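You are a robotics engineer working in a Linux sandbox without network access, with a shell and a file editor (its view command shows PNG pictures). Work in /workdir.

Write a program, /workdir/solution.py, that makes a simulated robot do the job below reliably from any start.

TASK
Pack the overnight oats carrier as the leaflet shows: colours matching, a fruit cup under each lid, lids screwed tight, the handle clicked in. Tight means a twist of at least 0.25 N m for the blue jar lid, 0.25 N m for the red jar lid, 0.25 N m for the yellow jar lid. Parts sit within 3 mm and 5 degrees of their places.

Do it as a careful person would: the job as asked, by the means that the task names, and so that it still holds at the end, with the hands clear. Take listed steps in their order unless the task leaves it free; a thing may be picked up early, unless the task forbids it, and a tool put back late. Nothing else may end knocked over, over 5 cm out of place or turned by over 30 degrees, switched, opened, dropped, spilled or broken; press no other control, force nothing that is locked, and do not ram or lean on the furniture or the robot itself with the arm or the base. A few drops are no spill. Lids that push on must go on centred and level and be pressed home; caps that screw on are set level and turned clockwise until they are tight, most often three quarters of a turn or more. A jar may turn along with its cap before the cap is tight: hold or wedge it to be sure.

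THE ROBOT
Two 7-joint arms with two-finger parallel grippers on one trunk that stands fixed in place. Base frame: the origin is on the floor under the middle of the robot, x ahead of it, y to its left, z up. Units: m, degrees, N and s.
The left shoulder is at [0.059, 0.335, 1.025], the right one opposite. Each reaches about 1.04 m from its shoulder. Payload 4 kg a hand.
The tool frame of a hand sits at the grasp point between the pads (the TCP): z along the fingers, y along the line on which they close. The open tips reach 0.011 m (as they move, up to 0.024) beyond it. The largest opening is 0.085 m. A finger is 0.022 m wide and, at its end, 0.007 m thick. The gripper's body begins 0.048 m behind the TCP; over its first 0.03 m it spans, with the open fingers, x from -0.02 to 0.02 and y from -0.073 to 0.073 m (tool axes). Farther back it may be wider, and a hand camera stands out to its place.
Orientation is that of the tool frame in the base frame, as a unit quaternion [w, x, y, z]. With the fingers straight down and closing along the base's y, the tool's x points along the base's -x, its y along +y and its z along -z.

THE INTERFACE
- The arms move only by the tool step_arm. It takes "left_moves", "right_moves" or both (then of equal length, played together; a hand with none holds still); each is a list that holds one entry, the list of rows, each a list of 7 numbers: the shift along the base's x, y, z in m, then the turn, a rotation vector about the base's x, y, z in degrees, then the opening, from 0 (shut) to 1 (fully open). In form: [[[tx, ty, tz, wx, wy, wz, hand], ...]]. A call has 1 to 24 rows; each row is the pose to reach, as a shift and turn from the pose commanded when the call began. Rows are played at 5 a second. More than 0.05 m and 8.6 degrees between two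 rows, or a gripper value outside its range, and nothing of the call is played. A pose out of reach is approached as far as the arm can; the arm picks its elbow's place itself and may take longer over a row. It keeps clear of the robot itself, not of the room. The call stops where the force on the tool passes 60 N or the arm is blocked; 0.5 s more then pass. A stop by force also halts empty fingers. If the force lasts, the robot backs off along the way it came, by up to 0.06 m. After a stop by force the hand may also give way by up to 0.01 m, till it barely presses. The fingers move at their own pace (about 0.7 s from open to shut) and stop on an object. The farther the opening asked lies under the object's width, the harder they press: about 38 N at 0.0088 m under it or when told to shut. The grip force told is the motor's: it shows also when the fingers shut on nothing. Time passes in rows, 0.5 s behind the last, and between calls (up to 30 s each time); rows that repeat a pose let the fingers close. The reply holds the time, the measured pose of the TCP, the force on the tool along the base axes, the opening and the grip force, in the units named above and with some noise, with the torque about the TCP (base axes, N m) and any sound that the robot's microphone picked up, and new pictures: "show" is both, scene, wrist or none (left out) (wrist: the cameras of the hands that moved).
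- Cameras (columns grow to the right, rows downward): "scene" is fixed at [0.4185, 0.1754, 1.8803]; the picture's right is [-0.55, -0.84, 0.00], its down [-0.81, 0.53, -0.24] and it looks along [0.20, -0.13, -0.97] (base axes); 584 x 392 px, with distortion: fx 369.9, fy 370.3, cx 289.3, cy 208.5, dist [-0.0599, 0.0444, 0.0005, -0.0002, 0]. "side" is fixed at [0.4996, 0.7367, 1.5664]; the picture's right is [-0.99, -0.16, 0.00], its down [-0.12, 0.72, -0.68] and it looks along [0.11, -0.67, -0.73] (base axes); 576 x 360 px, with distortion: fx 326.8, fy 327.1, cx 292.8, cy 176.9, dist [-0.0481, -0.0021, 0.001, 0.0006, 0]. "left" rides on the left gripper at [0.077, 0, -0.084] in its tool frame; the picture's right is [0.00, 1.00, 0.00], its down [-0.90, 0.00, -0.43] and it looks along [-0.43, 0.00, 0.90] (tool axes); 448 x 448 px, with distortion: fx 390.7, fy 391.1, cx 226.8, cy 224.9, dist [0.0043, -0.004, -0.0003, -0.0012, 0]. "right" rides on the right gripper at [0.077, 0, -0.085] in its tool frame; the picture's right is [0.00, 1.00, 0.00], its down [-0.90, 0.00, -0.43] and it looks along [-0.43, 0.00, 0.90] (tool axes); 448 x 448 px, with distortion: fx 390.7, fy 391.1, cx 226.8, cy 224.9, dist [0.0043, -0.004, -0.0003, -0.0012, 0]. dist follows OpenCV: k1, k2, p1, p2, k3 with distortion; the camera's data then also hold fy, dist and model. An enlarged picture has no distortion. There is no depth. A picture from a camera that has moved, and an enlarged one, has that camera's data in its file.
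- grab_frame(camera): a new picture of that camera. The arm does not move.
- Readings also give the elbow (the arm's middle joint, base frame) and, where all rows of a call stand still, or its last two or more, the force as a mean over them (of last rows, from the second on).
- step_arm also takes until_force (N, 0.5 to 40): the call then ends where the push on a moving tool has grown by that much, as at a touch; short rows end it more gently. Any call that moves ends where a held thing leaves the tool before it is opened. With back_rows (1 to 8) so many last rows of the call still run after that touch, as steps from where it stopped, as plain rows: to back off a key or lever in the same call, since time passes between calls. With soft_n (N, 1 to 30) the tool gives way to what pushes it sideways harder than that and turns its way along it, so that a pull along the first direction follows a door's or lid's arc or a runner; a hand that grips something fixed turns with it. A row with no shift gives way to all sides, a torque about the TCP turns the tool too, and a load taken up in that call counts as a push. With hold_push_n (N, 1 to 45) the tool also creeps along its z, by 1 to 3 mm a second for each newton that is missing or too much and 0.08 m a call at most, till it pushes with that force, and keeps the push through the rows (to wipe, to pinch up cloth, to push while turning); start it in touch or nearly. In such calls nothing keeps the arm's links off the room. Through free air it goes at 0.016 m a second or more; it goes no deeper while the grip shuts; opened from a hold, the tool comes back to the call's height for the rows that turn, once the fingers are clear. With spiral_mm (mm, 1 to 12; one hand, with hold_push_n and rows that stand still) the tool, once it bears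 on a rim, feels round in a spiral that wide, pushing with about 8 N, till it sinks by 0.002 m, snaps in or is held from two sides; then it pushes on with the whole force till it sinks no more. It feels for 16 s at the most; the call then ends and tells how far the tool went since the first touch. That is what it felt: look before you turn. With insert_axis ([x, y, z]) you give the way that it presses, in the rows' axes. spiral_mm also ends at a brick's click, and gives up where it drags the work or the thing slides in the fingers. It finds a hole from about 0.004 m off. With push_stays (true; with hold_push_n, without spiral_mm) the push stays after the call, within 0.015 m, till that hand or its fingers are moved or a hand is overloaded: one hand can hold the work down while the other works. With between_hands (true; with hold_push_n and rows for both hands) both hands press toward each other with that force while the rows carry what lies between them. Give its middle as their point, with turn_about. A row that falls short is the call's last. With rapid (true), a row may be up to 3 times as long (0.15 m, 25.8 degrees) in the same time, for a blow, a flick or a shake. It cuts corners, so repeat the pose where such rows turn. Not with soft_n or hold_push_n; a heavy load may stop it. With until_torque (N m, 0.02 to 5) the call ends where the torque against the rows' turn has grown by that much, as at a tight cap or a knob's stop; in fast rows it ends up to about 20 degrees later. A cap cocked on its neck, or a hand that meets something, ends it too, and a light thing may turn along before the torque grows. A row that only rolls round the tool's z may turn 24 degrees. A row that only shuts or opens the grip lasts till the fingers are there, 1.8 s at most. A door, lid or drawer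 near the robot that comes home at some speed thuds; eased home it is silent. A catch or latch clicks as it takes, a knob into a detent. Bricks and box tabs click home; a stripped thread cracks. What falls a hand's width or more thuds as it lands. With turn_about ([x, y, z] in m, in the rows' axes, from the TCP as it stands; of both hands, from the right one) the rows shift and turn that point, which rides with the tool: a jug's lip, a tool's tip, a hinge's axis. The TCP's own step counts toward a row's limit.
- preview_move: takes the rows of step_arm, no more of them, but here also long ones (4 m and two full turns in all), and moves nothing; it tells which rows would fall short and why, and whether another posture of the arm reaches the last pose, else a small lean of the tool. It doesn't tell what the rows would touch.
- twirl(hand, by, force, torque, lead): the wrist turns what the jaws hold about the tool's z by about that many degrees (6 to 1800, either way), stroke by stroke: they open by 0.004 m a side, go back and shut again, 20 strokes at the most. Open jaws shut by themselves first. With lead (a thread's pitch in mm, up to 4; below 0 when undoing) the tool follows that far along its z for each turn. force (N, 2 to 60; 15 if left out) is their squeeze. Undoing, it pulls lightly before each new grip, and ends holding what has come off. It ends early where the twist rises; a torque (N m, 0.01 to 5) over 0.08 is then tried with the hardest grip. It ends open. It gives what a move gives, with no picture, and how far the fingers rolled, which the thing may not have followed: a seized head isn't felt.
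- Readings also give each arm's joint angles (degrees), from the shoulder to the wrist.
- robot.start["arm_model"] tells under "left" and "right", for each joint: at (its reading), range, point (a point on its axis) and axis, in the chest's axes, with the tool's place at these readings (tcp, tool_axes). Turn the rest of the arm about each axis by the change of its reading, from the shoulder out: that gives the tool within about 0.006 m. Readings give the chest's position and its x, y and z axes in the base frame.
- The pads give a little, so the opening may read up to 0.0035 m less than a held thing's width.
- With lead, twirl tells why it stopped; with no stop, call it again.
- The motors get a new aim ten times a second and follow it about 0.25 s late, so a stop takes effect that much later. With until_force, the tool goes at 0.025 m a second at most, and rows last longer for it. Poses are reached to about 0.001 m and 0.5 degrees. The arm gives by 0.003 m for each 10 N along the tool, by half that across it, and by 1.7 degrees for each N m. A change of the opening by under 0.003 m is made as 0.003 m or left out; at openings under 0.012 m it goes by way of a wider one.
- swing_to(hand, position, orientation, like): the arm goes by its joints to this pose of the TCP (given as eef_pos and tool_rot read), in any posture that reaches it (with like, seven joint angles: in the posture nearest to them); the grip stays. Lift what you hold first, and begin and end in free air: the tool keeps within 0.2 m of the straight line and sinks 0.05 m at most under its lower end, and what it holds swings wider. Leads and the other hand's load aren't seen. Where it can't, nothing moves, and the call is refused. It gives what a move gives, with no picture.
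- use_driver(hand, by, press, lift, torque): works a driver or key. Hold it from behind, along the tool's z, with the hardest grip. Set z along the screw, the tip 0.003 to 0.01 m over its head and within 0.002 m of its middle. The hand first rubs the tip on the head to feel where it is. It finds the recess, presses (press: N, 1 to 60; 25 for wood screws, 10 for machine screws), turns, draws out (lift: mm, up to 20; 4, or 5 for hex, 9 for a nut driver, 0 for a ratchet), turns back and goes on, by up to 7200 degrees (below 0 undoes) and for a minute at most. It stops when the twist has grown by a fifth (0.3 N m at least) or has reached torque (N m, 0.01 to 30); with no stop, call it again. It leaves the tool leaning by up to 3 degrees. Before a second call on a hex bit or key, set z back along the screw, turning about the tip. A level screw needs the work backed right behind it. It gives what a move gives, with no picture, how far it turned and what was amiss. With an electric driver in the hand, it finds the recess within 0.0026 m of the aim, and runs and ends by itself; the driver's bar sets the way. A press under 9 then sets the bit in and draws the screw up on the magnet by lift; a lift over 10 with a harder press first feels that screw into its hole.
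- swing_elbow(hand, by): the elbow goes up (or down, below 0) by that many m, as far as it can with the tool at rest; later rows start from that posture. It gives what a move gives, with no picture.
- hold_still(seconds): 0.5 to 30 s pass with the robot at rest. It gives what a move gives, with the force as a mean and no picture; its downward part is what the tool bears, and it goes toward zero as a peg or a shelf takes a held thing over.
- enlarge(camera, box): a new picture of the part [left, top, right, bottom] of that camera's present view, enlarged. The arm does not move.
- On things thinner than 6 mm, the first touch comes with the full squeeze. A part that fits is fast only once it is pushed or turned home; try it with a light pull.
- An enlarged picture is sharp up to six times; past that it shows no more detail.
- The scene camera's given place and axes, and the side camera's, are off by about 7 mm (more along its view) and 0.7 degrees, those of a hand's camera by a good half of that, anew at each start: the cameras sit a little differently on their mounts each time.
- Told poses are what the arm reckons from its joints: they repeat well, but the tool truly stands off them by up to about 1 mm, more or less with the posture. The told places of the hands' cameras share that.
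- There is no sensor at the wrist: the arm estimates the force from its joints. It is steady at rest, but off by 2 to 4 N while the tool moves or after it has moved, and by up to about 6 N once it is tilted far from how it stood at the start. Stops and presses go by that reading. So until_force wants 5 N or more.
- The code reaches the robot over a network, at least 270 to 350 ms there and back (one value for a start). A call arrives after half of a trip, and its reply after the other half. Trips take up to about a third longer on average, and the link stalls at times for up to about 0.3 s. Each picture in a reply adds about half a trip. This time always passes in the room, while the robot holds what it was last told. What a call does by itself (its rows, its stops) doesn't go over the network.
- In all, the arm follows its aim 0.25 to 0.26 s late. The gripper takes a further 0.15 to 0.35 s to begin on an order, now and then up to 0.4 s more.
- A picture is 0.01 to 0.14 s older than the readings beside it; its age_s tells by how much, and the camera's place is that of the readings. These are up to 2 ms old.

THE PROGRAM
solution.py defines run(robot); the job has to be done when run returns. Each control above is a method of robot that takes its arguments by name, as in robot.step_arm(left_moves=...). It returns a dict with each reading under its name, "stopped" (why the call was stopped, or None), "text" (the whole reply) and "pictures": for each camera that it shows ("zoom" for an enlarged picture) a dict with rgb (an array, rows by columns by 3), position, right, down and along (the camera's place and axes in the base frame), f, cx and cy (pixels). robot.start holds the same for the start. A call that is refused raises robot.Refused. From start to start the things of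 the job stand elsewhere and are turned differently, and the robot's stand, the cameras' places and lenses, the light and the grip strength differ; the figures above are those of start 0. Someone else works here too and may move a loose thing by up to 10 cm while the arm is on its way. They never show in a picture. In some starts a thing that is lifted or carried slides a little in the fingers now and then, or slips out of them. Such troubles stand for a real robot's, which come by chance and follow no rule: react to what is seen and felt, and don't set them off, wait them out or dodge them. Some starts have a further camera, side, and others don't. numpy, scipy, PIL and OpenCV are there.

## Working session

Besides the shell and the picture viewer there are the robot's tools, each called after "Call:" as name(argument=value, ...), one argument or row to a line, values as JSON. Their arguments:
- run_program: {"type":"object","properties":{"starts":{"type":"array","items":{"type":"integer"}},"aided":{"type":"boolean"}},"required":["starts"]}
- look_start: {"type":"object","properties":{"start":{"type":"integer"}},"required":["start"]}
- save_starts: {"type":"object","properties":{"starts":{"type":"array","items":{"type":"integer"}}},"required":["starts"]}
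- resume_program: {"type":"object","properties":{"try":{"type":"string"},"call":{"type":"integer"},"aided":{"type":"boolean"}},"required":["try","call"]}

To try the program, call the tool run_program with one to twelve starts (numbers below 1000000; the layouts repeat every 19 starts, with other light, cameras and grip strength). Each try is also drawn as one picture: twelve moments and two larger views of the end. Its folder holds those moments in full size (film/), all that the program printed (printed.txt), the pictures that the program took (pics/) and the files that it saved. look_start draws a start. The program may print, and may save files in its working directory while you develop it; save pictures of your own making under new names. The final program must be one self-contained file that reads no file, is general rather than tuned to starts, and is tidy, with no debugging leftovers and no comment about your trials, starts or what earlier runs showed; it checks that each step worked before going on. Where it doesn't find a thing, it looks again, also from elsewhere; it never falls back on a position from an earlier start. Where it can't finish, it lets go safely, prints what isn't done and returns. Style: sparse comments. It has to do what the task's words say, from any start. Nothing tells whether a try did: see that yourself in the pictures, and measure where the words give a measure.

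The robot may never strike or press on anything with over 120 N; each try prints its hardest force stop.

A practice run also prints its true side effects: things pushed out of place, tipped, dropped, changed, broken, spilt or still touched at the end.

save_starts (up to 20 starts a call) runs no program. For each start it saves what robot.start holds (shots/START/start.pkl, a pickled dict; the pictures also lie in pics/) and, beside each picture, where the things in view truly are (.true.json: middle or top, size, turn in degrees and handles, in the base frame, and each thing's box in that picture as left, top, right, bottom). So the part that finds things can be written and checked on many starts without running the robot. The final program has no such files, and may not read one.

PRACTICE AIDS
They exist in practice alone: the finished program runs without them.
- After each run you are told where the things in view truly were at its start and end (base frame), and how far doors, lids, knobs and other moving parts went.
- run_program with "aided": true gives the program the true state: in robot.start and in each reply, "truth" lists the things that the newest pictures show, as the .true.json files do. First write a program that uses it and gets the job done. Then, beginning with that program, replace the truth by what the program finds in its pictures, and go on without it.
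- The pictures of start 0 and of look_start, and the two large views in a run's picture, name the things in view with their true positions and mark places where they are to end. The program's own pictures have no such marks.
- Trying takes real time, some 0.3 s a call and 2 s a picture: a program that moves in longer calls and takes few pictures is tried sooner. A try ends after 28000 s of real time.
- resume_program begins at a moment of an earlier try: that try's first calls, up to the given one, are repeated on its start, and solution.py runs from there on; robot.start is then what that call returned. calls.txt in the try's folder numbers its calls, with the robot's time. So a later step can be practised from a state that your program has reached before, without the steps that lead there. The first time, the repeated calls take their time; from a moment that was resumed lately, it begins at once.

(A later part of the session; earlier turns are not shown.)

```bash
cd /workdir && cat src/h_pack.py src/y_debug.py src/z_run.py
```

```text
# ---------------------------------------------------------------- packing

TOUCH, PRESS = 7, 45
GENTLE, FIRM = 4 * MM, 9 * MM
HOVER = 0.01
THREAD, STROKE = 540, 290
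TIGHT = 0.65
POCKET_PLAY = 3.5
PROBES = np.vstack([0 * X] + [r * rot(Z, np.arange(a, 360, 60)) @ X for r, a in ((1, 0), (1.73, 30), (2, 0))])


class Packer(Cell):
    """The steps of the job."""

    def seat(self, part):
        T = self.carrier.pose @ part.seat
        if part.base:
            T[:2, 3] = part.base.pose[:2, 3]
        return T

    def nearest_seat(self, part, T):
        """Of the equal ways in which the part can sit in its seat, the one nearest to pose T."""
        return min(self.seat(part) @ part.kind.turns, key=lambda seat: apart(seat, T)[1])

    def is_socket(self, part, stage):
        """Whether the part has to be lined up with its seat or holder, not just laid down."""
        return stage is SEAT or (part.kind.slender and angle(stage[:3, 2], Z) < 20)

    def gripping(self, arm):
        return arm.gap > max(arm.width - 4.5 * MM, arm.opening * MAX_GAP + 0.8 * MM)

    def check_grip(self, arm):
        if not self.gripping(arm):
            raise Trouble('it is not in the hand')

    def close_on(self, arm, tool, squeeze):
        arm.engaged = True
        if arm.follow(np.array([backed(tool, STAND_OFF - 0.01), tool]), 0.005, until_force=TOUCH + 2):
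            raise Trouble('the fingers met something')
        arm.grip(arm.width - squeeze)
        log('gripped', arm.gap / MM, arm.read('finger_force'), arm.read('ft_force'))  #DBG
        self.check_grip(arm)
        if arm.gap > arm.width + 3 * MM:
            raise Trouble('the fingers closed on something else')

    def pick(self, arm, part, grasp, width):
        arm.width = width
        self.park(self.other(arm))
        arm.set_gap(arm.width + 2 * FINGER_ROOM)
        self.travel(arm, backed(part.pose @ grasp, STAND_OFF))
        view = arm.snap()
        fit = fit_outline(part.standing, part.pose, [view], self.screens(part), FINE, (1, 1, 0.6, 0.7, 0.7, 1))
        report('pick', part, fit, view)  #DBG
        if fit.share < 0.35 and fit.due > 10:
            raise Trouble('it has moved')
        part.pose = fit.pose
        self.close_on(arm, part.pose @ grasp, FIRM if part.kind.slender else GENTLE)
        arm.load, arm.hold, arm.held_gap, arm.tries = part, inv(grasp), arm.gap, 0
        part.turned, arm.snapped, self.other(arm).snapped = 0.0, False, False
        self.lift(arm, part)

    def lift(self, arm, part):
        """Raise a part: straight if it stands, else slanting where that has more room or leaves the table's edge."""
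        low = max(self.bench.top - place(part.pose, part.kind.hull)[:, 2].min(), 0)
        slants = np.vstack([0 * X] + [slant * rot(Z, np.arange(0, 360, 45)) @ X for slant in (0.5, 1)])
        slants = slants[:1] if abs(part.pose[2, 2]) > 0.98 and low < 0.01 else slants
        ways = (slants + Z) * (part.kind.depth + HOVER + low)
        paths = shifted(arm.aim, ways[:, None] * np.linspace(0.25, 1, 4)[:, None])
        room = self.obstacles(part).clearance(moved_balls(paths, arm.balls(arm.gap)), 6 * MM).mean(1)
        brink = self.bench.brink(part.middle + ways)
        best = np.argmin(0.4 * norm(slants) - room / MM + brink / 0.03 + np.maximum(arm.strain(paths[:, -1]) - 1, 0) * 20)
        if best: log('   slant', slants[best], room[[0, best]] / MM)  #DBG
        if arm.line(paths[best, -1], 0.005, until_force=20):
            self.release(arm)
            raise Trouble('it could not be lifted')

    def sense_hold(self, arm, view):
        """Measure how the part sits in the fingers, where it may have slid."""
        self.check_grip(arm)
        part, tool = arm.load, view.tool
        others, held = self.screens(part), tool @ arm.hold
        tips = tool @ pose(p=(0, 0, tip_reach(arm.gap) - 0.008))
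        fit = fit_outline(part, held, [view], others, FINE, part.kind.give, tips)
        report('hold', part, fit, view)  #DBG
        if fit.share < 0.62 and not part.kind.sag:
            slides = (shifted(tips, tool[:3, 0] * x * MM - drop * MM * Z) @ pose(rot(Y, turn)) @ inv(tips) @ held
                      for x in (-4, 0, 4) for drop in range(-4, 32, 4) for turn in (0, -9, 9, -18, 18))
            slid = max((fit_outline(part, T, [view], others, FINE, (4, 0.5, 4, 1, 8, 1), tips) for T in slides),
                       key=lambda fit: fit.merit)
            report('slid', part, slid, view)  #DBG
            fit = slid if slid.share > max(fit.share + 0.12, 0.55) and slid.found > fit.found else fit
        log('   hold change', twist_to(held, fit.pose) * np.r_[[1000] * 3, [57.3] * 3], arm.gap / MM)  #DBG
        if fit.share > 0.3:
            arm.hold = inv(tool) @ fit.pose
        part.pose = tool @ arm.hold
        return (fit.share > 0.3 or part.kind.slender) and abs(arm.gap - arm.held_gap) < 2 * MM

    def sense_seat(self, part, view):
        """Measure the carrier, and the jar that the part goes on."""
        if not self.track([view]):
            self.find_carrier()
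            raise Trouble('the carrier had moved')
        if part.base:
            jar = part.base
            fit = fit_outline(jar, jar.pose, [view], self.screens(jar), FINE[1:], (0.4, 0.4, 0.1, 0.1, 0.1, 1.5))
            report('base', jar, fit, view)  #DBG
            if fit.share > 0.5:
                jar.pose = fit.pose

    def line_up(self, arm, stage, height):
        """Hover with the held part over a stage or its seat; gives the tool pose that puts it there."""
        part, view = arm.load, arm.snap()
        for step in range(6):
            firm = self.sense_hold(arm, view)
            if self.is_socket(part, stage) and not firm:
                part.holder = None
                raise Trouble('it has slid in the fingers')
            tools = (self.seat(part) if stage is SEAT else stage) @ part.kind.turns @ inv(arm.hold)
            costs = effort(arm, tools, arm.width, self.obstacles(part), spare=0)
            if np.isinf(costs.min()):
                raise Trouble('it is not held in a way that fits')
            shift, turn = np.array([apart(shifted(tool, height * Z), view.tool) for tool in tools]).T
            best = np.argmin(costs + np.minimum(turn / 4 + shift * 100, 3))
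            log('   align', shift[best] / MM, turn[best])  #DBG
            if step and shift[best] < 2 * MM and turn[best] < 2:
                return tools[best]
            hover = shifted(tools[best], (height + 0.035 * (not firm)) * Z)
            if norm((hover - arm.aim)[:2, 3]) > 8 * MM or turn[best] > 6:
                self.travel(arm, shifted(hover, 0.012 * Z))
            if not firm:
                return tools[best]
            arm.line(hover, 0.01)
            view = arm.snap()
            part.pose = view.tool @ arm.hold
            if stage is SEAT:
                self.sense_seat(part, view)
        raise Trouble('it could not be lined up')

    def put(self, arm, stage):
        """Lower the held part onto a stage, or else into its seat, and let go."""
        part, kind = arm.load, arm.load.kind
        exact = self.is_socket(part, stage)
        height = HOVER + (kind.depth + kind.sag) * exact
        for probes in (PROBES[:1], PROBES):
            tool = self.line_up(arm, stage, height)
            for probe in kind.capture * probes @ rot(Z, heading((tool @ CAMERA)[:3, 2])).T:
                goal = shifted(tool, probe)
                above = shifted(goal, ((arm.aim - goal)[2, 3] - 2 * MM) * Z)
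                arm.follow(np.array([above, shifted(goal, -1.5 * MM * Z)]), 0.002, until_force=TOUCH)
                left = arm.pose[2, 3] - goal[2, 3]
                log('   descent', part.name, 'left', left / MM, 'xy', (arm.pose - goal)[:2, 3] / MM)  #DBG
                self.check_grip(arm)
                if left < kind.slack + kind.sag or not exact:
                    return self.release(arm)
                arm.line(shifted(arm.aim, 6 * MM * Z), 0.004)
            arm.line(shifted(arm.aim, (height - left) * Z), 0.01)
        if stage is not SEAT:
            part.holder = None
        raise Trouble('it does not go in')

    def release(self, arm):
        if arm.load:
            arm.load.pose, arm.load = arm.pose @ arm.hold, None
        arm.grip(max(arm.width + 2 * FINGER_ROOM, arm.gap))
        arm.line(backed(arm.aim, STAND_OFF))
        arm.engaged = False

    def accept(self, part, T):
        """Count the part as packed if pose T is in its seat; from then on it goes with the carrier."""
        seat = self.nearest_seat(part, T)
        across, up = norm((T - seat)[:2, 3]), (T - seat)[2, 3]
        turn = angle(T[:3, 2], Z) if part.kind.round else apart(seat, T)[1]
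        log('   seated', across / MM, up / MM, turn)  #DBG
        part.packed = across < 3.2 * MM and -3 * MM < up < part.kind.slack and turn < 4.5
        if part.packed:
            part.proud = up * part.kind.fastens
            self.move_carrier(self.carrier.pose)
        return part.packed

    def verify(self, part, views=()):
        """Look whether the part sits in its seat, from further sides if need be."""
        for distance in (None, 0.24, 0.28)[not views:]:
            if distance:
                views = self.study(place(self.seat(part), part.kind.centre[None] / 2)[0], distance, part=part)
            if self.track(views):
                seat = self.nearest_seat(part, part.pose)
                seat[2, 3] += part.kind.fastens * np.clip((part.pose - seat)[2, 3], 0, part.kind.slack)
                fit = max((fit_outline(part.standing, T, views, self.screens(part), FINE, (1, 1, 2, 0.7, 0.7, 1.5))
                           for T in (seat, part.pose)), key=lambda fit: fit.share)
                report('verify', part, fit, views[-1])  #DBG
                if fit.share > 0.43 and self.accept(part, fit.pose):
                    return
        part.packed = False
        raise Trouble('it is not seen in its seat')

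    def come_over(self, part, point, turns, width, roll=0, handicaps=(0, 0)):
        """Bring the finger tips over a point of a packed part, with the wrist rolled about as asked."""
        tools = backed(pose(self.carrier.pose[:3, :3] @ turns @ DOWN, point), tip_reach(width))
        costs = np.array([effort(arm, tools, width, self.obstacles(part), spare=0) + handicap
                          + np.abs(arm.posture(tools)[3] - roll) / 20 for arm, handicap in zip(self.arms, handicaps)])
        if np.isinf(costs.min()):
            raise Trouble('it is out of reach')
        hand, turn = np.unravel_index(costs.argmin(), costs.shape)
        arm, tool = self.arms[hand], tools[turn]
        self.park(self.other(arm))
        arm.width = width
        arm.set_gap(width and width + 2 * FINGER_ROOM)
        self.travel(arm, backed(tool, STAND_OFF))
        log('   over', arm.name, np.array(arm.posture(tool)))  #DBG
        return arm, tool

    def centre(self, arm, part, tool):
        """The tool pose, corrected by a look at the packed part below."""
        view, before = arm.snap(), part.middle
        self.track([view])
        fit = fit_outline(part, part.pose, [view], self.screens(part), FINE, (1, 1, 0.3, 0.3, 0.3, 1))
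        report('over', part, fit, view)  #DBG
        if fit.share < 0.3:
            raise Trouble('it has moved')
        part.pose = fit.pose
        return shifted(tool, (part.middle - before) * [1, 1, 0])

    def steadying(self, arm, point):
        """The cost and grasp with which the arm best holds the carrier while the other hand turns at point."""
        kind, tools = self.carrier.kind, self.carrier.pose @ self.carrier.kind.grasps
        swept = Solids([post(80, -20, 60), post(110, 50, 400)]).scaled(MM).at(pose(p=point))
        costs = effort(arm, tools, kind.widths, self.obstacles() + swept, spare=0) + kind.costs
        costs -= 5 * norm(tools[:, :3, 3] - point)
        return (costs.min(), kind.grasps[costs.argmin()]) if np.isfinite(costs.min()) else (20, None)

    def steady(self, arm, grasp):
        arm.width = self.carrier.kind.widths[0]
        log('   steady', arm.name, grasp[:3, 3] / MM, grasp[:3, 2])  #DBG
        arm.set_gap(arm.width + 2 * FINGER_ROOM)
        self.travel(arm, backed(self.carrier.pose @ grasp, STAND_OFF))
        if not self.track([arm.snap()]):
            raise Trouble('the carrier had moved')
        self.close_on(arm, self.carrier.pose @ grasp, FIRM)

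    def screw(self, lid):
        """Turn a lid in long strokes, the last part slowly, till it is felt to be tight."""
        width, point = lid.kind.widths[0], lid.pose[:3, 3] + 0.012 * Z
        costs, grasps = zip(*(self.steadying(self.other(arm), point + 0.02 * Z) for arm in self.arms))
        arm, tool = self.come_over(lid, point, rot(Z, np.arange(0, 360, 5)), width, STROKE / 2, costs)
        helper, grasp = self.other(arm), grasps[self.arms.index(arm)]
        if grasp is not None:
            self.steady(helper, grasp)
        tool = self.centre(arm, lid, tool)
        self.close_on(arm, tool, FIRM)
        stroke, tight = 0, False
        def state():  #DBG
            if DBG['last'].get('truth') is not None: arm.snap(); log('TRUTH', [(t['name'], t['yaw'], t['centre']) for t in DBG['last'].get('truth') or [] if 'carrier' in t['name'] or (t['name'].startswith(lid.name.split()[0]) and 'jar' in t['name'])])  #DBG
        state()  #DBG
        for _ in range(10):
            if stroke > STROKE - 20:
                arm.grip(width + 2 * FINGER_ROOM)
                arm.resync()
                arm.roll(-stroke, 20)
                arm.line(shifted(tool, -2 * MM * Z))
                arm.grip(width - FIRM)
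                stroke = 0
            self.check_grip(arm)
            free = min(THREAD - 15 - lid.turned, STROKE - stroke)
            by, step = (free, 18) if free > 10 else (min(48, STROKE - stroke), 2)
            went, stopped = arm.roll(by, step, hold_push_n=8, until_torque=TIGHT)
            stroke, lid.turned = stroke + went, lid.turned + went
            slipping = lid.turned > THREAD + 20 and arm.read('ft_torque')[2] > TIGHT / 2
            tight = 'torque' in (stopped or '') or slipping
            log('ROLL', round(went, 1), round(lid.turned, 1), 'z', arm.pose[:3, 3] / MM, 'T', arm.read('ft_torque'), bool(stopped), 'j7', arm.read('joint angles')[6])  #DBG
            if stopped or tight:
                break
        if tight:
            arm.roll(-POCKET_PLAY, 2)
        state()  #DBG
        self.release(arm)
        if grasp is not None:
            self.release(helper)
        return tight

    def click(self, handle):
        """Press the handle straight down with the tips of the shut fingers; tells whether it snapped in."""
        leans = np.array([rot(Y, -lean) @ rot(Z, yaw) for lean in (0, 5, 10) for yaw in (0, 180)])
        arm, tool = self.come_over(handle, handle.middle + 0.01 * Z, leans, 0)
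        tool, arm.engaged = self.centre(arm, handle, tool), True
        if not arm.follow(shifted(tool, np.outer((0.01, -0.015), Z)), 0.004, until_force=TOUCH):
            raise Trouble('the fingers did not meet it')
        log('touched', (arm.pose - tool)[:3, 3] / MM)  #DBG
        arm.play([arm.aim] * 12, hold_push_n=PRESS)
        log('pressed', (arm.pose - tool)[:3, 3] / MM, arm.read('ft_force'))  #DBG
        arm.follow(np.array([shifted(tool, 0.01 * Z), backed(tool, STAND_OFF)]), 0.02)
        arm.engaged = False
        return any(each.snapped for each in self.arms)

    def fasten(self, part):
        snapshot(self, 'fasten ' + part.name)  #DBG
        felt = self.screw(part) if part.base else self.click(part)
        part.proud = 0
        self.move_carrier(self.carrier.pose)
        self.verify(part)
        log('FASTENED', part.name, felt, part.packed, part.proud / MM)  #DBG
        part.tight = felt and part.proud < 2.5 * MM
        if not part.tight:
            raise Trouble('it is not fast yet')

    def recover(self, part):
        """After trouble: get empty hands out of the way, and look for a part that has fallen."""
        for arm in self.arms:
            fallen = arm.load and not self.gripping(arm)
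            near = arm.pose[:3, 3]
            if fallen or (arm.engaged and not arm.load):
                self.release(arm)
            if fallen:
                part.pose = None
                self.hunt(near=np.r_[near[:2], self.bench.top + 0.02])

    def advance(self, part, failures):
        """Take a part one leg further: to a stage, or into its seat."""
        arm = next((arm for arm in self.arms if arm.load), None)
        if arm is None:
            snapshot(self, 'pack ' + part.name)  #DBG
            self.inspect(part)
            if self.accept(part, part.pose):
                return
            arm, grasp, width, part.stage = Planner(self, part, failures).first_leg()
            self.pick(arm, part, grasp, width)
        if arm.tries > 1 or part.stage is ANYWHERE:
            part.stage = Planner(self, part, failures).resting_place(arm)
        arm.tries += 1
        self.put(arm, part.stage)
        if part.stage is SEAT:
            self.verify(part, [arm.snap()])

    def pack(self, part):
        """Get a part seated and fastened, in spite of mishaps."""
        failures, troubled = 0, False
        for turn in range(20):
            if part.done or failures > 8:
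                break
            try:
                if troubled:
                    self.recover(part)
                troubled = False
                if part.packed:
                    self.fasten(part)
                else:
                    self.advance(part, failures + turn // 5)
            except Trouble as trouble:
                print(f'{part.name}: {trouble}')
                log('TROUBLE', part.name, str(trouble)[:150])  #DBG
                failures, troubled = failures + (3 if part.pose is None else 1), True
        if not part.done:
            raise Trouble(f'the {part.name} could not be packed')

    def survey(self):
        self.hunt(self.set_up())
        self.bench.unseen = Solids([])
        for part in self.known():
            if part.kind.slender and angle(part.pose[:3, 2], Z) < 10:
                part.holder = part.pose
                self.bench.furniture += part.kind.holders.at(part.pose)
        packs = [part for part in self.known() if part.tint == CYAN]
        for part, T in zip(packs, sorted((part.pose for part in packs), key=lambda T: -T[1, 3])):
            part.pose = T

    def agenda(self):
        """The leaflet's steps in order; within a step the far seats come first, so that less is carried over."""
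        for _, step in itertools.groupby(self.parts, key=lambda part: part.kind):
            step = list(step)
            source = np.mean([part.middle for part in step if part.pose is not None] or [self.carrier.middle], axis=0)
            yield from sorted(step, key=lambda part: -norm(self.seat(part)[:3, 3] - source))

    def work(self):
        if not resumed(self):  #DBG
            self.survey()
        for part in self.agenda():
            if SKIP(part): continue  #DBG
            if DROP: stress(self, part); continue  #DBG
            self.pack(part)

    def withdraw(self, arm):
        """Set down whatever the hand holds, and take it out of the way."""
        if arm.load:
            try:
                self.put(arm, Planner(self, arm.load, 0).resting_place(arm))
            except Trouble:
                arm.line(shifted(arm.aim, (self.bench.table - arm.aim[2, 3]) * Z), 0.005, until_force=TOUCH)
        if arm.engaged:
            self.release(arm)
        self.park(arm)
import sys, time, pickle
RESUME = None
DROP = lambda part: part.name == 'handle' or DBG['rng'].uniform() < 0.33
SKIP = lambda part: False
np.set_printoptions(suppress=True, linewidth=220, precision=2)
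DBG = dict(n=0, views=[], truth={}, t0=time.time(), sim=0, last=None)
OUT_FILE = open('out.txt', 'w', buffering=1)
def log(*a):
    print(f"[{DBG['n']} {DBG['sim']:.0f}s {time.time() - DBG['t0']:.0f}]", *[np.round(x, 2) if isinstance(x, (np.ndarray, float)) else x for x in a], file=OUT_FILE)
def trace(arm, control, options, reply):
    if DBG['n'] > DBG.get('limit', 1e9): raise Enough()
    if arm: DBG.setdefault('j', []).append([arm.side, *arm.read('joint angles')])
    DBG['n'] += 1; DBG['sim'] = reply.get('time', DBG['sim']); DBG['last'] = reply
    for t in reply.get('truth') or []:
        k = t['name'] + (('L' if t['centre'][1] > DBG['truth'].get('carry handle', t)['centre'][1] else 'R') if 'ice' in t['name'] else '')
        DBG['truth'][k] = t
    if control == 'enlarge': DBG['pic'] = reply['pictures']['zoom']
    extra = [l for l in reply.get('text', '').split('\n') if not l.startswith(('left_', 'right_', 'time', 'chest', 'left joints', 'right joints', 'truth'))]
    if control not in ('enlarge', 'swing_to', 'hold_still') and (reply.get('stopped') or extra or set(options) - {'left_moves', 'right_moves'}):
        log('   ', control, arm.name, {k: v for k, v in options.items() if 'moves' not in k}, 'F', arm.read('ft_force'), 'T', arm.read('ft_torque'), 'gap', arm.gap / MM, ' | '.join(extra).replace('; the commanded pose is now the measured one', '').replace('; the commanded pose now lies on the row\'s line, as far along as the tool got', '').replace('the force on the tool changed by as much as was asked', 'touch')[:300])
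def keep(view, arm):
    view.index = len(DBG['views'])
    DBG['views'].append(dict(tag='', hand=arm.name, pic={**DBG['pic'], 'rgb': cv2.imencode('.png', DBG['pic']['rgb'])[1].tobytes()}, tool=view.tool, gap=view.gap, mount=arm.mount, call=DBG['n'], fits=[], truth=DBG['last'].get('truth')))
def report(what, part, fit, view=None):
    if not fit: return log(what, part.name, 'NOT FOUND')
    if view is not None: DBG['views'][view.index]['fits'].append((what, part.name, fit.pose))
    h = part.kind.hull; c = place(fit.pose, ((h.min(0) + h.max(0)) / 2)[None])[0]
    w = part.name.split(); key = {'jar': 'oats', 'pack': 'ice'}.get(w[-1], w[-1]); pre = {'blue': 'blue', 'red': 'rasp', 'yellow': 'banana'}[w[0]] if key == 'cup' else '' if key in ('ice', 'handle', 'carrier') else w[0]
    L = [t for t in DBG['truth'].values() if key in t['name'] and t['name'].startswith(pre)]
    t = min(L, key=lambda t: norm(t['centre'] - c)) if L else None
    log(what, part.name, f'v{view.index}' if view is not None else '', f'share {fit.share:.2f} n {fit.found:.0f} w {fit.witnesses}', (c / MM).round(1), 'tilt', angle(fit.pose[:3, 2], Z).round(1), 'yaw', heading(fit.pose[:3, 0]).round(1), *(('err', ((c - t['centre']) / MM).round(1), t['tilt']) if t else ()))
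def snapshot(c, tag):
    import copy
    log('SNAP', tag)
    DBG.setdefault('snaps', {})[DBG['n']] = copy.deepcopy(dict(
        arms=[{k: getattr(a, k) for k in ('opening', 'mount', 'cast', 'width', 'bias', 'aim', 'trust', 'reading') if k != 'reading'} for a in c.arms],
        parts=[{k: getattr(p, k) for k in ('pose', 'packed', 'tight', 'holder', 'proud', 'turned')} for p in [c.carrier] + c.parts],
        bench=c.bench.pose, n=DBG['n']))
def resumed(c):
    if not RESUME: return False
    for o, d in zip(c.arms + [c.carrier] + c.parts, RESUME['arms'] + RESUME['parts']): o.__dict__.update(d)
    c.bench = Bench(RESUME['bench'] @ pose(p=-39 * MM * X)); c.bench.unseen = Solids([]); DBG['n'] = RESUME['n']
    for p in c.parts:
        if p.holder is not None: c.bench.furniture += p.kind.holders.at(p.holder)
    return True
def dump(robot):
    s = {k: v for k, v in robot.start.items() if k != 'pictures'}
    s['pictures'] = {h: {**robot.start['pictures'][h], 'rgb': np.zeros((448, 448, 0))} for h in HANDS}
    pickle.dump(dict(log=DBG['views'], snaps=DBG.get('snaps'), start=s, truth=robot.start.get('truth'), joints=DBG.get('j')), open('log.pkl', 'wb'))


def induce(c, arm, path):
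    DBG.setdefault('rng', np.random.default_rng(int(c.carrier.pose[0, 3] * 1e8) if arm.load else 0)) if arm.load else None
    if not (DROP and arm.load) or arm.load.name in DBG.setdefault('dropped', []): return
    DBG['dropped'].append(arm.load.name)
    if not DROP(arm.load): return
    way = np.r_[0, np.cumsum(norm(np.diff(path[:, :3, 3], axis=0)))]
    u = np.random.default_rng(int(c.carrier.pose[0, 3] * 1e8) + DBG['n']).uniform(.1, .9)
    arm.follow(path[:max(2, np.searchsorted(way, u * way[-1]))], .015)
    arm.grip(arm.gap + 7 * MM); arm.load.pose = arm.pose @ arm.hold
    log('INDUCED', arm.load.name, round(u, 2), arm.load.middle / MM)
    raise Trouble('induced: the held thing left the tool')
class Enough(Exception): pass
def stress(c, part):
    if part.base and not part.base.packed: return
    n = DBG['n']; DBG['limit'] = n + 170
    try: c.pack(part); log('OUTCOME', part.name, 'ok', DBG['n'] - n); DBG['limit'] = 1e9
    except (Trouble, Enough) as e:
        log('OUTCOME', part.name, 'FAILED', DBG['n'] - n); DBG['limit'] = 1e9
        for a in c.arms: c.withdraw(a)
        if part.pose is None: part.pose = pose(p=(0, 2, 0)); part.packed = False; DBG.setdefault('lost', []).append(part)




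def run(robot):
    if RESUME: robot.start = {**RESUME['start'], **robot.start, 'pictures': RESUME['start']['pictures']}  #DBG
    trace(None, 'swing_to', {}, robot.start); DBG['n'] = 0  #DBG
    import atexit, traceback; DBG['robot'] = robot  #DBG
    packer = Packer(robot)
    for step in (packer.work, *(functools.partial(packer.withdraw, arm) for arm in packer.arms)):
        try:
            step()
        except Trouble as trouble:
            print(f'Stopped: {trouble}')
            log('STOPPED', trouble)  #DBG
        except Exception: log(traceback.format_exc()[-900:])  #DBG
    dump(robot)  #DBG
    undone = [part.name for part in packer.parts if not part.done]
    print('Not done: ' + ', '.join(undone) if undone else 'The carrier is packed.')
```

```bash
cd /workdir && cat lg.sh && ls runs | tail -30 && grep -n "TROUBLE\|OUTCOME\|INDUCED" runs/020_start84/out.txt | cut -c1-200
```

```text
grep -v "  aim " runs/$1/out.txt | sed -n "/$2/,\$p" | grep -v -E "${4:-register}" | awk '!(/ hold .* v[0-9]+ share/ && prev~/ hold .* v[0-9]+ share/){print} {prev=$0}' | sed 's/stopped in row/row/; s/(right hand)//; s/(left hand)//; s/^\[\([0-9]*\) [0-9]*s [0-9]*\] */\1 /; s/  */ /g; s/step_arm //' | cut -c1-150 | head -${3:-50}
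017_start28
017_start29
017_start3
017_start33
017_start35
017_start6
018_start39
018_start40
018_start41
018_start43
018_start45
018_start46
018_start47
018_start49
018_start50
018_start53
018_start55
018_start56
019_start57
019_start60
019_start63
019_start68
020_start76
020_start77
020_start80
020_start84
020_start86
020_start90
020_start91
020_start93
71:[72 180s 408] OUTCOME yellow jar ok 21
99:[92 228s 532] OUTCOME red jar ok 20
127:[110 267s 629] OUTCOME blue jar ok 18
158:[129 318s 755] OUTCOME yellow cup ok 19
187:[149 365s 867] OUTCOME red cup ok 20
204:[161 392s 931] INDUCED blue cup 0.31 [730.91 287.56 788.38]
205:[161 392s 931] TROUBLE blue cup induced: the held thing left the tool
239:[187 449s 1069] OUTCOME blue cup ok 38
297:[239 599s 1624] OUTCOME blue lid ok 52
354:[287 742s 2101] TROUBLE red lid it is not seen in its seat
384:[309 794s 2223] OUTCOME red lid ok 70
441:[357 927s 2757] OUTCOME yellow lid ok 48
457:[369 957s 2817] TROUBLE right ice pack it is not held in a way that fits
461:[370 957s 2821] TROUBLE right ice pack it is not held in a way that fits
468:[373 964s 2840] INDUCED right ice pack 0.16 [ 708.35 -323.74  804.4 ]
469:[373 964s 2840] TROUBLE right ice pack induced: the held thing left the tool
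490:[391 995s 2909] TROUBLE right ice pack it is not held in a way that fits
494:[392 995s 2913] TROUBLE right ice pack it is not held in a way that fits
539:[422 1065s 3096] OUTCOME right ice pack ok 65
590:[458 1149s 3292] OUTCOME left ice pack ok 36
619:[478 1194s 3407] OUTCOME blue spoon ok 20
648:[499 1245s 3537] OUTCOME red spoon ok 21
677:[519 1292s 3654] OUTCOME yellow spoon ok 20
694:[532 1322s 3727] INDUCED handle 0.37 [756.23  68.44 908.85]
695:[532 1322s 3727] TROUBLE handle induced: the held thing left the tool
715:[551 1370s 3839] TROUBLE handle there is no place to set it down
716:[551 1370s 3839] TROUBLE handle there is no place to set it down
717:[551 1370s 3839] TROUBLE handle there is no place to set it down
718:[551 1370s 3839] TROUBLE handle there is no place to set it down
719:[551 1370s 3839] TROUBLE handle there is no place to set it down
720:[551 1370s 3839] TROUBLE handle there is no place to set it down
721:[551 1370s 3839] TROUBLE handle there is no place to set it down
722:[551 1370s 3840] TROUBLE handle there is no place to set it down
723:[551 1370s 3840] OUTCOME handle FAILED 32
```

```bash
cd /workdir && sed -n 298,500p runs/020_start84/out.txt | grep -v "  aim " | sed 's/stopped in row/row/; s/(right hand)//; s/(left hand)//; s/^\[\([0-9]*\) [0-9]*s [0-9]*\] */\1 /; s/  */ /g; s/step_arm //' | cut -c1-210
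```

```text
239 SNAP pack red lid
245 inspect red lid v80 share 0.91 n 148 w 2 [ 562.4 -173.7 763.1] tilt 19.8 yaw -1.8 err [-0.6 0.3 0.1] 20
245 seated 281.88 -66.21 19.79
245 plan red lid left spare 1 target 0 of 1 cost 0.14 pick 0.06 g 0.0 [-2.87 0. 25.72] 15.0
248 pick red lid v81 share 0.95 n 80 w 1 [ 562.2 -174.8 763.5] tilt 19.6 yaw -135.2 err [-0.8 -0.8 0.5] 20
249 left {'until_force': 9} F [-1. 3.2 0.7] T [-0.37 0.01 0.1 ] gap 64.4 
250 gripped 56.8 17.0 [-1.1 3.2 0.8]
250 slant [1. 0. 0.] [6. 6.]
251 left {'until_force': 20} F [-2.5 1.8 -2. ] T [-0.16 -0.43 0.05] gap 56.8 
252 hold red lid v82 share 0.92 n 58 w 1 [ 613.5 -174.3 814.5] tilt 19.5 yaw -135.1 err [-0.5 -0.3 0.5] 19
252 hold change [-0.42 -0.34 -0.14 -0.05 0.3 -0. ] 56.8
252 align 280.8 50.16
252 tight or long way 0.02 29
255 track carrier v83 share 0.79 n 126 w 1 [661.6 99.1 770.6] tilt 0.0 yaw -0.2 err [ 0.6 -0.9 -0.4] 0
255 base red jar v83 share 0.74 n 34 w 1 [637.4 98.8 794.7] tilt 0.0 yaw -0.1 err [ 0.4 -1.2 -0.3] 0
255 hold red lid v83 share 0.67 n 42 w 1 [637.7 99.7 867.9] tilt 0.4 yaw -90.5 err [-0.3 -0.3 0.9] 0
255 hold change [0.04 0.32 0.13 0.49 0.08 0. ] 56.8
255 align 0.87 0.46
256 left {'until_force': 7} F [-2.8 1.9 0.2] T [-0.26 -0.41 0.3 ] gap 56.8 row 21 : touch
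256 descent red lid left 5.21 xy [ 0.41 -0.04]
259 track carrier v84 share 0.83 n 176 w 1 [661.6 99.2 770.7] tilt 0.0 yaw -0.3 err [ 0.6 -0.8 -0.3] 0
259 verify red lid v84 share 0.95 n 80 w 1 [637.9 98.8 835.3] tilt 0.3 yaw -90.5 err [-0.1 -0.2 0.3] 0
259 seated 0.67 5.08 0.3
259 SNAP fasten red lid
260 over left [ 0.64 0. 67.34 141.52]
261 track carrier v85 share 0.84 n 230 w 1 [661.5 99.5 770.9] tilt 0.0 yaw -0.3 err [ 0.5 -0.5 -0.1] 0
261 over red lid v85 share 0.72 n 58 w 1 [638.1 98.9 835.4] tilt 0.1 yaw -0.3 err [ 0.1 -0.1 0.4] 0
262 left {'until_force': 9} F [-1.4 1.4 0.8] T [-0.02 -0.27 0.22] gap 63.9 
263 gripped 56.4 29.5 [-1.6 1.4 3.3]
264 TRUTH [('red oats jar', -90.0, [0.638, 0.099, 0.795]), ('red jar lid', 124.0, [0.638, 0.099, 0.835]), ('jar carrier', -90.0, [0.661, 0.1, 0.771])]
265 left {'hold_push_n': 8, 'until_torque': 0.65} F [-2.6 3.5 7.1] T [-0.24 -0.18 0. ] gap 56.4 
265 ROLL 289.6 289.6 z [638.71 98.5 851.14] T [-0.24 -0.18 0. ] False j7 134.3
270 left {'hold_push_n': 8, 'until_torque': 0.65} F [-3.4 3.5 7.5] T [-0.35 -0.01 0.12] gap 56.4 
270 ROLL 235.5 525.1 z [638.51 98.6 848.94] T [-0.35 -0.01 0.12] False j7 99.5
271 left {'hold_push_n': 8, 'until_torque': 0.65} F [-2.9 3.2 -0.8] T [-0.44 -0.47 0.04] gap 56.4 row 23 : the torque grew by the amount asked
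271 ROLL 43.2 568.3 z [640.21 99.2 848.54] T [-0.44 -0.47 0.04] True j7 136.8
273 TRUTH [('red oats jar', -103.0, [0.64, 0.1, 0.795]), ('red jar lid', -79.0, [0.64, 0.1, 0.83]), ('jar carrier', -103.0, [0.664, 0.094, 0.771])]
281 track carrier v89 share 0.15 n 87 w 0 [661. 99.4 770.6] tilt 0.0 yaw -0.2 err [-3. 5.4 -0.4] 0
281 track carrier v89 share 0.16 n 92 w 0 [661.2 99. 770.5] tilt 0.0 yaw -1.9 err [-2.8 5. -0.5] 0
281 track carrier v89 share 0.24 n 137 w 0 [663.3 96.9 770.5] tilt 0.0 yaw -7.5 err [-0.7 2.9 -0.5] 0
287 track carrier v91 share 0.14 n 82 w 0 [661.1 99.1 770.5] tilt 0.0 yaw -0.5 err [-2.9 5.1 -0.5] 0
287 track carrier v91 share 0.17 n 104 w 0 [662.2 100.1 770.6] tilt 0.0 yaw -2.2 err [-1.8 6.1 -0.4] 0
287 track carrier v91 share 0.23 n 140 w 0 [663.4 98.3 770.6] tilt 0.0 yaw -6.5 err [-0.6 4.3 -0.4] 0
287 TROUBLE red lid it is not seen in its seat
287 SNAP pack red lid
293 track carrier v93 share 0.14 n 86 w 0 [661.3 99.6 770.6] tilt 0.0 yaw -0.1 err [-2.7 5.6 -0.4] 0
293 track carrier v93 share 0.16 n 98 w 0 [661.3 99.7 770.6] tilt 0.0 yaw -1.8 err [-2.7 5.7 -0.4] 0
293 track carrier v93 share 0.19 n 116 w 0 [663.3 98.3 770.5] tilt 0.0 yaw -6.7 err [-0.7 4.3 -0.5] 0
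293 inspect red lid v93 share 0.73 n 123 w 2 [640.5 99.1 831.1] tilt 0.0 yaw 11.5 err [ 0.5 -0.9 1.1] 0
293 seated 3.04 0.75 0.0
293 SNAP fasten red lid
295 over left [ 0.64 0. 66.78 141.46]
296 track carrier v94 share 0.09 n 24 w 0 [661.8 99.3 770.6] tilt 0.0 yaw -0.2 err [-2.2 5.3 -0.4] 0
296 track carrier v94 share 0.21 n 56 w 0 [662.2 97.7 770.5] tilt 0.0 yaw -7.3 err [-1.8 3.7 -0.5] 0
296 track carrier v94 share 0.65 n 186 w 1 [663.7 93.3 770.8] tilt 0.0 yaw -13.2 err [-0.3 -0.7 -0.2] 0
296 over red lid v94 share 0.72 n 59 w 1 [640.2 99.2 831. ] tilt 0.1 yaw -13.2 err [ 0.2 -0.8 1. ] 0
297 left {'until_force': 9} F [-1. 0.8 0.2] T [-0.03 0.06 0.23] gap 63.9 
298 gripped 56.8 29.3 [-1.3 0.6 -0.4]
299 TRUTH [('red oats jar', -103.0, [0.64, 0.1, 0.795]), ('red jar lid', -78.0, [0.64, 0.1, 0.83]), ('jar carrier', -103.0, [0.664, 0.094, 0.771])]
300 left {'hold_push_n': 8, 'until_torque': 0.65} F [-2.7 1.2 0. ] T [ 0.02 -0.53 0.07] gap 56.8 row 5 : the torque grew by the amount asked
300 ROLL 6.8 575.1 z [641.69 98.72 848.62] T [ 0.02 -0.53 0.07] True j7 -110.1
302 TRUTH [('red oats jar', -104.0, [0.642, 0.099, 0.795]), ('red jar lid', -81.0, [0.642, 0.099, 0.83]), ('jar carrier', -104.0, [0.665, 0.093, 0.771])]
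309 track carrier v98 share 0.85 n 489 w 2 [665.2 92.4 770.8] tilt 0.0 yaw -14.3 err [ 0.2 -0.6 -0.2] 0
309 verify red lid v98 share 0.78 n 128 w 2 [641.8 98.2 831.3] tilt 0.4 yaw -14.2 err [-0.2 -0.8 1.3] 0
309 seated 0.3 1.03 0.4
309 FASTENED red lid True True 1.03
309 OUTCOME red lid ok 70
309 SNAP pack yellow lid
314 inspect yellow lid v100 share 0.92 n 152 w 2 [ 780.1 -167.1 768.4] tilt 0.0 yaw 1.5 err [ 0.1 -0.1 0.4] 0
314 seated 246.62 -61.89 0.0
314 plan yellow lid right spare 1 target 0 of 1 cost 0.81 pick 0.66 g 0.07 [-2.87 0. 29.72] 15.0
316 pick yellow lid v101 share 0.70 n 48 w 1 [ 779.9 -166.9 768.7] tilt 0.3 yaw -13.4 err [-0.1 0.1 0.7] 0
317 right {'until_force': 9} F [0.4 1.6 1.4] T [-0.27 0.21 0.11] gap 64.4 
318 gripped 56.8 17.2 [0.3 1.5 1.6]
319 right {'until_force': 20} F [0.2 1. 0.1] T [-0.05 0.2 -0.08] gap 56.8 
320 hold yellow lid v102 share 0.78 n 34 w 1 [ 779.8 -167.5 806.7] tilt 0.6 yaw -13.5 err [-0.2 0.5 0.7] 0
320 hold change [ 0.18 0.07 -0.58 0.44 0.48 0.01] 56.8
320 align 249.4 104.21
320 tight or long way 0.02 81
324 track carrier v103 share 0.87 n 232 w 1 [664.7 93.3 770.5] tilt 0.0 yaw -14.3 err [-0.3 0.3 -0.5] 0
324 base yellow jar v103 share 0.72 n 42 w 1 [622.3 24.4 794.5] tilt 0.0 yaw -14.4 err [-0.7 0.4 -0.5] 0
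324 hold yellow lid v103 share 0.66 n 43 w 1 [622.8 22.7 868.3] tilt 0.2 yaw 91.0 err [-0.2 0.7 0.3] 1
324 hold change [ 0.18 0.16 -0.12 0.09 -0.13 0. ] 56.8
324 align 1.76 0.3
325 right {'until_force': 7} F [-0.6 0.3 2. ] T [-0.2 0.16 0.06] gap 56.8 row 21 : touch
325 descent yellow lid left 5.23 xy [-0.31 0.35]
328 track carrier v104 share 0.82 n 264 w 1 [664.8 93.2 770.5] tilt 0.0 yaw -14.3 err [-0.2 0.2 -0.5] 0
328 verify yellow lid v104 share 0.87 n 74 w 1 [622. 24. 834.9] tilt 0.1 yaw 90.5 err [-0. 1. -0.1] 0
328 seated 0.62 4.93 0.11
328 SNAP fasten yellow lid
330 over right [ 0.68 0. 75.21 143.59]
330 steady left [ 0. 127.88 37.49] [ 0. -0.26 -0.97]
332 track carrier v105 share 0.79 n 185 w 1 [665. 92.2 770.8] tilt 0.0 yaw -14.3 err [ 0. -0.8 -0.2] 0
333 left {'until_force': 9} F [-1.1 1.4 -1. ] T [-0.17 -0.21 0.27] gap 28.1 
334 gripped 20.7 24.9 [-1. 1.6 -1. ]
335 track carrier v106 share 0.82 n 182 w 1 [664.7 93.1 770.7] tilt 0.0 yaw -14.3 err [-0.3 0.1 -0.3] 0
335 over yellow lid v106 share 0.94 n 76 w 1 [622.1 23.7 835.3] tilt 0.1 yaw -14.4 err [0.1 0.7 0.3] 0
336 right {'until_force': 9} F [-0.2 2.5 2.8] T [-0.42 0.22 0.18] gap 63.9 
337 gripped 56.8 29.7 [-0.5 2.6 2.7]
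338 TRUTH [('yellow oats jar', -14.0, [0.622, 0.024, 0.795]), ('yellow jar lid', 81.0, [0.622, 0.024, 0.835]), ('jar carrier', -104.0, [0.665, 0.093, 0.771])]
339 right {'hold_push_n': 8, 'until_torque': 0.65} F [-0.1 -3.1 6.2] T [-0.02 0.31 0.07] gap 56.8 
339 ROLL 290.2 290.2 z [622.35 24.31 850.22] T [-0.02 0.31 0.07] False j7 -131.2
344 right {'hold_push_n': 8, 'until_torque': 0.65} F [-2.4 -0.3 8.8] T [-0.46 0.26 -0.01] gap 56.4 
344 ROLL 235.0 525.2 z [622.85 23.71 849.52] T [-0.46 0.26 -0.01] False j7 -95.8
345 right {'hold_push_n': 8, 'until_torque': 0.65} F [-1.4 0.1 0.5] T [-0.02 0.04 0.03] gap 56.4 row 14 : the torque grew by the amount asked
345 ROLL 25.5 550.6 z [622.45 23.61 849.42] T [-0.02 0.04 0.03] True j7 -119.1
347 TRUTH [('yellow oats jar', -14.0, [0.623, 0.024, 0.795]), ('yellow jar lid', -106.0, [0.623, 0.024, 0.83]), ('jar carrier', -104.0, [0.665, 0.093, 0.771])]
357 track carrier v110 share 0.81 n 368 w 2 [665.2 92.9 770.8] tilt 0.0 yaw -14.3 err [ 0.2 -0.1 -0.2] 0
357 verify yellow lid v110 share 0.73 n 122 w 2 [622.5 23.5 831.2] tilt 0.3 yaw -14.3 err [-0.5 -0.5 1.2] 0
357 seated 0.27 0.83 0.29
357 FASTENED yellow lid True True 0.83
357 OUTCOME yellow lid ok 48
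357 SNAP pack right ice pack
362 inspect right ice pack v112 share 0.98 n 176 w 2 [ 743.2 -328.1 782.3] tilt 0.0 yaw 141.3 err [ 0.2 -0.1 -0.7] 0
362 seated 363.34 -6.57 65.66
362 plan right ice pack right spare 1 target 0 of 1 cost 1.0 pick 0.09 g 0.3 [ 0. 1.72 12.42] 15.0
365 pick right ice pack v113 share 0.96 n 88 w 1 [ 743.3 -327.2 782. ] tilt 0.2 yaw 141.1 err [ 0.3 0.8 -1. ] 0
366 right {'until_force': 9} F [-0.6 0. 0.2] T [-0.03 0.11 0.1 ] gap 77.3 
367 gripped 69.9 17.2 [-0.6 0. 0.4]
368 right {'until_force': 20} F [-1.8 -0.4 0.4] T [ 0.06 -0.07 -0.04] gap 69.9 
369 hold right ice pack v114 share 0.62 n 40 w 1 [ 743.3 -327.3 813.3] tilt 0.1 yaw 141.1 err [ 0.3 0.7 -0.7] 0
369 slid right ice pack v114 share 0.85 n 58 w 1 [ 742.6 -328.3 809. ] tilt 11.9 yaw 141.1 err [-0.4 -0.3 -5. ] 0
369 hold change [-0.78 -0.96 -4.05 9.45 -7.3 -0.03] 69.9
369 TROUBLE right ice pack it is not held in a way that fits
370 hold right ice pack v115 share 0.85 n 58 w 1 [ 742.5 -328.3 808.8] tilt 11.9 yaw 141.1 err [-0.5 -0.3 -5.2] 0
370 hold change [-0.02 -0.03 0.03 0.05 -0.02 0.02] 69.9
370 TROUBLE right ice pack it is not held in a way that fits
370 resting place 4.25 [629.35 -99.44 782.57] 0.0
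371 hold right ice pack v116 share 0.87 n 59 w 1 [ 742.5 -328.3 808.8] tilt 11.9 yaw 141.1 err [-0.5 -0.3 -5.2] 0
371 hold change [ 0.01 -0.04 0.02 0.01 -0.03 -0.02] 69.9
371 align 258.81 84.6
371 tight or long way 0.02 32
373 INDUCED right ice pack 0.16 [ 708.35 -323.74 804.4 ]
373 TROUBLE right ice pack induced: the held thing left the tool
375 locate right ice pack NOT FOUND
381 locate right ice pack share 0.98 n 263 w 3 [ 708.9 -323.8 782.8] tilt 0.0 yaw 147.2 err [-0.1 0.2 -0.2] 0
381 SNAP pack right ice pack
385 inspect right ice pack v121 share 0.98 n 176 w 2 [ 709.2 -323.7 782.2] tilt 0.0 yaw 147.3 err [ 0.2 0.3 -0.8] 0
385 seated 356.97 -6.59 71.65
385 plan right ice pack right spare 1 target 0 of 1 cost 1.16 pick 0.07 g 0.53 [ 0. 5.46 18.66] 15.0
387 pick right ice pack v122 share 0.96 n 88 w 1 [ 709.2 -323.7 781.9] tilt 0.3 yaw 146.7 err [ 0.2 0.3 -1.1] 0
388 right {'until_force': 9} F [1.7 1.1 1.4] T [-0.27 0.4 0.1 ] gap 77.3 
389 gripped 69.9 17.8 [1.2 1.2 1.3]
390 right {'until_force': 20} F [ 0.7 -0.4 0.9] T [-0.21 0.32 0.09] gap 69.9 
391 hold right ice pack v123 share 0.59 n 41 w 1 [ 709.7 -323. 812.8] tilt 0.3 yaw 146.8 err [-0.3 1. -0.2] 0
391 slid right ice pack v123 share 0.85 n 61 w 1 [ 709.6 -323.3 807.7] tilt 11.5 yaw 146.7 err [-0.4 0.7 -5.3] 0
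391 hold change [ 0.01 -0.05 -4.95 9.87 -6.04 -0.1 ] 69.9
391 TROUBLE right ice pack it is not held in a way that fits
392 hold right ice pack v124 share 0.82 n 59 w 1 [ 709.5 -323.3 807.5] tilt 11.5 yaw 146.8 err [-0.5 0.7 -5.5] 0
392 hold change [-0.05 -0. 0.04 0.09 0.07 0.11] 69.9
392 TROUBLE right ice pack it is not held in a way that fits
392 resting place 4.3 [629.35 -99.44 782.57] 0.0
393 hold right ice pack v125 share 0.83 n 60 w 1 [ 709.4 -323.3 807.6] tilt 11.5 yaw 146.9 err [-0.6 0.7 -5.4] 0
393 hold change [-0.03 -0.02 0.03 0.06 0.04 0.11] 69.9
393 align 240.9 34.98
393 tight or long way 0.02 26
```

```bash
cd /workdir && cat off.py && cat vc.py && cat sim0.py && ls t*.py && cat t22.py t29.py
```

```text
import pickle,sys,glob,time,json
exec(''.join(l for f in sorted(glob.glob('src/[a-e]*.py')) for l in open(f) if '#DBG' not in l))
from mont import mont
np.set_printoptions(suppress=True,linewidth=200,precision=2)
class FA:
    def __init__(s): s.mount=np.eye(4); s.cast=np.zeros(2)
def views_of(run,pick=None):
    D=pickle.load(open(f'runs/{run}/log.pkl','rb')); arms={h:FA() for h in HANDS}; V=[]
    for l in D['log']: arms[l['hand']].mount=l['mount']
    for i,l in enumerate(D['log']):
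        if pick is not None and i not in pick: V.append(None); continue
        pic=dict(l['pic'])
        if isinstance(pic['rgb'],bytes): pic['rgb']=cv2.imdecode(np.frombuffer(pic['rgb'],np.uint8),1)
        a=arms[l['hand']]; a.pose=l['tool']; a.gap=l['gap']; v=View(pic,a); v.log=l; v.hand=l['hand']; v.index=i; V.append(v)
    return V,arms,D['truth']
def draw(v,items,others=Solids([]),k=2,mask=False):
    im=cv2.resize(v.rgb.astype(np.uint8),None,fx=k,fy=k,interpolation=cv2.INTER_CUBIC)
    if mask: cv2.drawContours(im,[c*k for c in cv2.findContours(1-v.clear,cv2.RETR_LIST,cv2.CHAIN_APPROX_NONE)[0]],-1,(0,255,255),1)
    for sh,T in items:
        e=v.visible(sh,T,sum((o.opaque.at(U) for o,U in items if o is not sh),others))
        if len(e):
            n,f,w,s=v.match(e,.0015,sh.on_hand); p=v.project(e[:,POINT])[0]
            for a,b,c in zip(p,f,w): cv2.circle(im,tuple(((a+.5)*k).astype(int)),1,(0,255,0) if c>0 and norm(a-b)*s<.0006+.9*s else (255,0,255),-1)
    return im
def crop(v,c,r=.06,im=None,size=220,k=1):
    px,d=v.project(np.array([c],float)); px=px[0]; h=v.f*r/d[0]
    if d[0]<.03 or not(0<px[0]<v.size[0] and 0<px[1]<v.size[1]): return None
    im=v.rgb.astype(np.uint8) if im is None else im
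    s=size/(2*h*k); M=np.array([[s,0,size/2-s*px[0]*k],[0,s,size/2-s*px[1]*k]])
    return cv2.warpAffine(im,M,(size,size),flags=cv2.INTER_CUBIC if s>1 else cv2.INTER_AREA)
def truth_of(p,tr):
    key={'jar':'oats','pack':'ice'}.get(p.name.split()[-1],p.name.split()[-1]); c=p.name.split()[0]
    c={'blue':'blue','red':'rasp','yellow':'banana'}[c] if key=='cup' else '' if key in('ice','handle') else c
    L=[t for t in tr if key in t['name'] and t['name'].startswith(c)]
    return min(L,key=lambda t:norm(t['centre']-p.middle) if p.pose is not None else 0) if L else None
def box_centre(p):
    h=p.kind.hull; return place(p.pose,((h.min(0)+h.max(0))/2)[None])[0]
"vc.py cols size radius x y z run:i,j ; crops round a point"
from off import *
ims=[];lab=[]; size=int(sys.argv[2]); r=float(sys.argv[3]); c=[float(x) for x in sys.argv[4:7]]
for a in sys.argv[7:]:
    run,idx=a.split(':'); idx=[int(i) for i in idx.split(',')]
    V,arms,tr=views_of(run,idx)
    for i in idx:
        m=crop(V[i],c,r,None,size)
        if m is not None: ims.append(m); lab.append(f'{run} v{i}')
mont(ims,'v/a.png',int(sys.argv[1]),1,lab)
"offline kinematic mock: no pictures"
import pickle,sys
exec(open('solution.py').read().replace("open('out.txt', 'w', buffering=1)","sys.stdout"))
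class R: start=pickle.load(open('shots/0/start.pkl','rb'))
def mock(run,key=None):
    global RESUME
    D=pickle.load(open(f'runs/{run}/log.pkl','rb')); ks=sorted(D['snaps']); RESUME=D['snaps'][ks[0] if key is None else key]
    Arm.aim=np.eye(4); c=Packer(R); resumed(c)
    for a in c.arms:
        a.aim=a.rest
    Arm.pose=property(lambda s:s.aim); Arm.gap=property(lambda s:s.opening*MAX_GAP)
    def follow(s,path,*a,**k): s.aim=path[-1]
    Arm.follow=follow
    Arm.wound=False
    class V:
        def __init__(s,a): s.tool=a.aim; s.eye=(a.aim@CAMERA)[:3,3]
    Arm.snap=lambda s:V(s); Arm.swing_home=lambda s:None
    return c
t1.py
t10.py
t11.py
t12.py
t13.py
t14.py
t15.py
t16.py
t17.py
t2.py
t20.py
t21.py
t22.py
t23.py
t24.py
t25.py
t26.py
t27.py
t28.py
t29.py
t3.py
t4.py
t5.py
t6.py
t7.py
t8.py
t9.py
"tumbled search on logged views: t22.py run name snapcall i,j,k"
exec(open('sim0.py').read())
import off,time
run,name=sys.argv[1:3]
c=mock(run,int(sys.argv[3])); part=[p for p in c.parts if p.name==name][0]
ims=[]
for grp in sys.argv[4:]:
    idx=[int(i) for i in grp.split(',')]; V=[v for v in off.views_of(run,idx)[0] if v]
    for t in V[-1].log['truth'] or []: DBG['truth'][t['name']]=t
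    part.pose=None; t=time.time(); fit=search(part,V,c.known(),c.bench,[c.carrier.pose@o.seat for o in c.parts if o.kind is part.kind and not o.packed]); print(grp,'t',round(time.time()-t,1),end=' '); report('s',part,fit)
from off import *
ims=[];lab=[]
for a in sys.argv[1:]:
    run,idx=a.split(':'); idx=[int(i) for i in idx.split(',')]
    V=views_of(run,idx)[0]
    for i in idx:
        v=V[i]; m=np.stack([v.tints[SLATE]*255,v.tints[GREY]*160,v.tints[GREY]*160],-1).astype(np.uint8)
        ims+=[cv2.resize(v.rgb.astype(np.uint8),(300,300),interpolation=cv2.INTER_AREA),cv2.resize(m,(300,300),interpolation=cv2.INTER_AREA)]; lab+=[f'{run[-2:]} v{i}','']
mont(ims,'v/a.png',6,1,lab)
```

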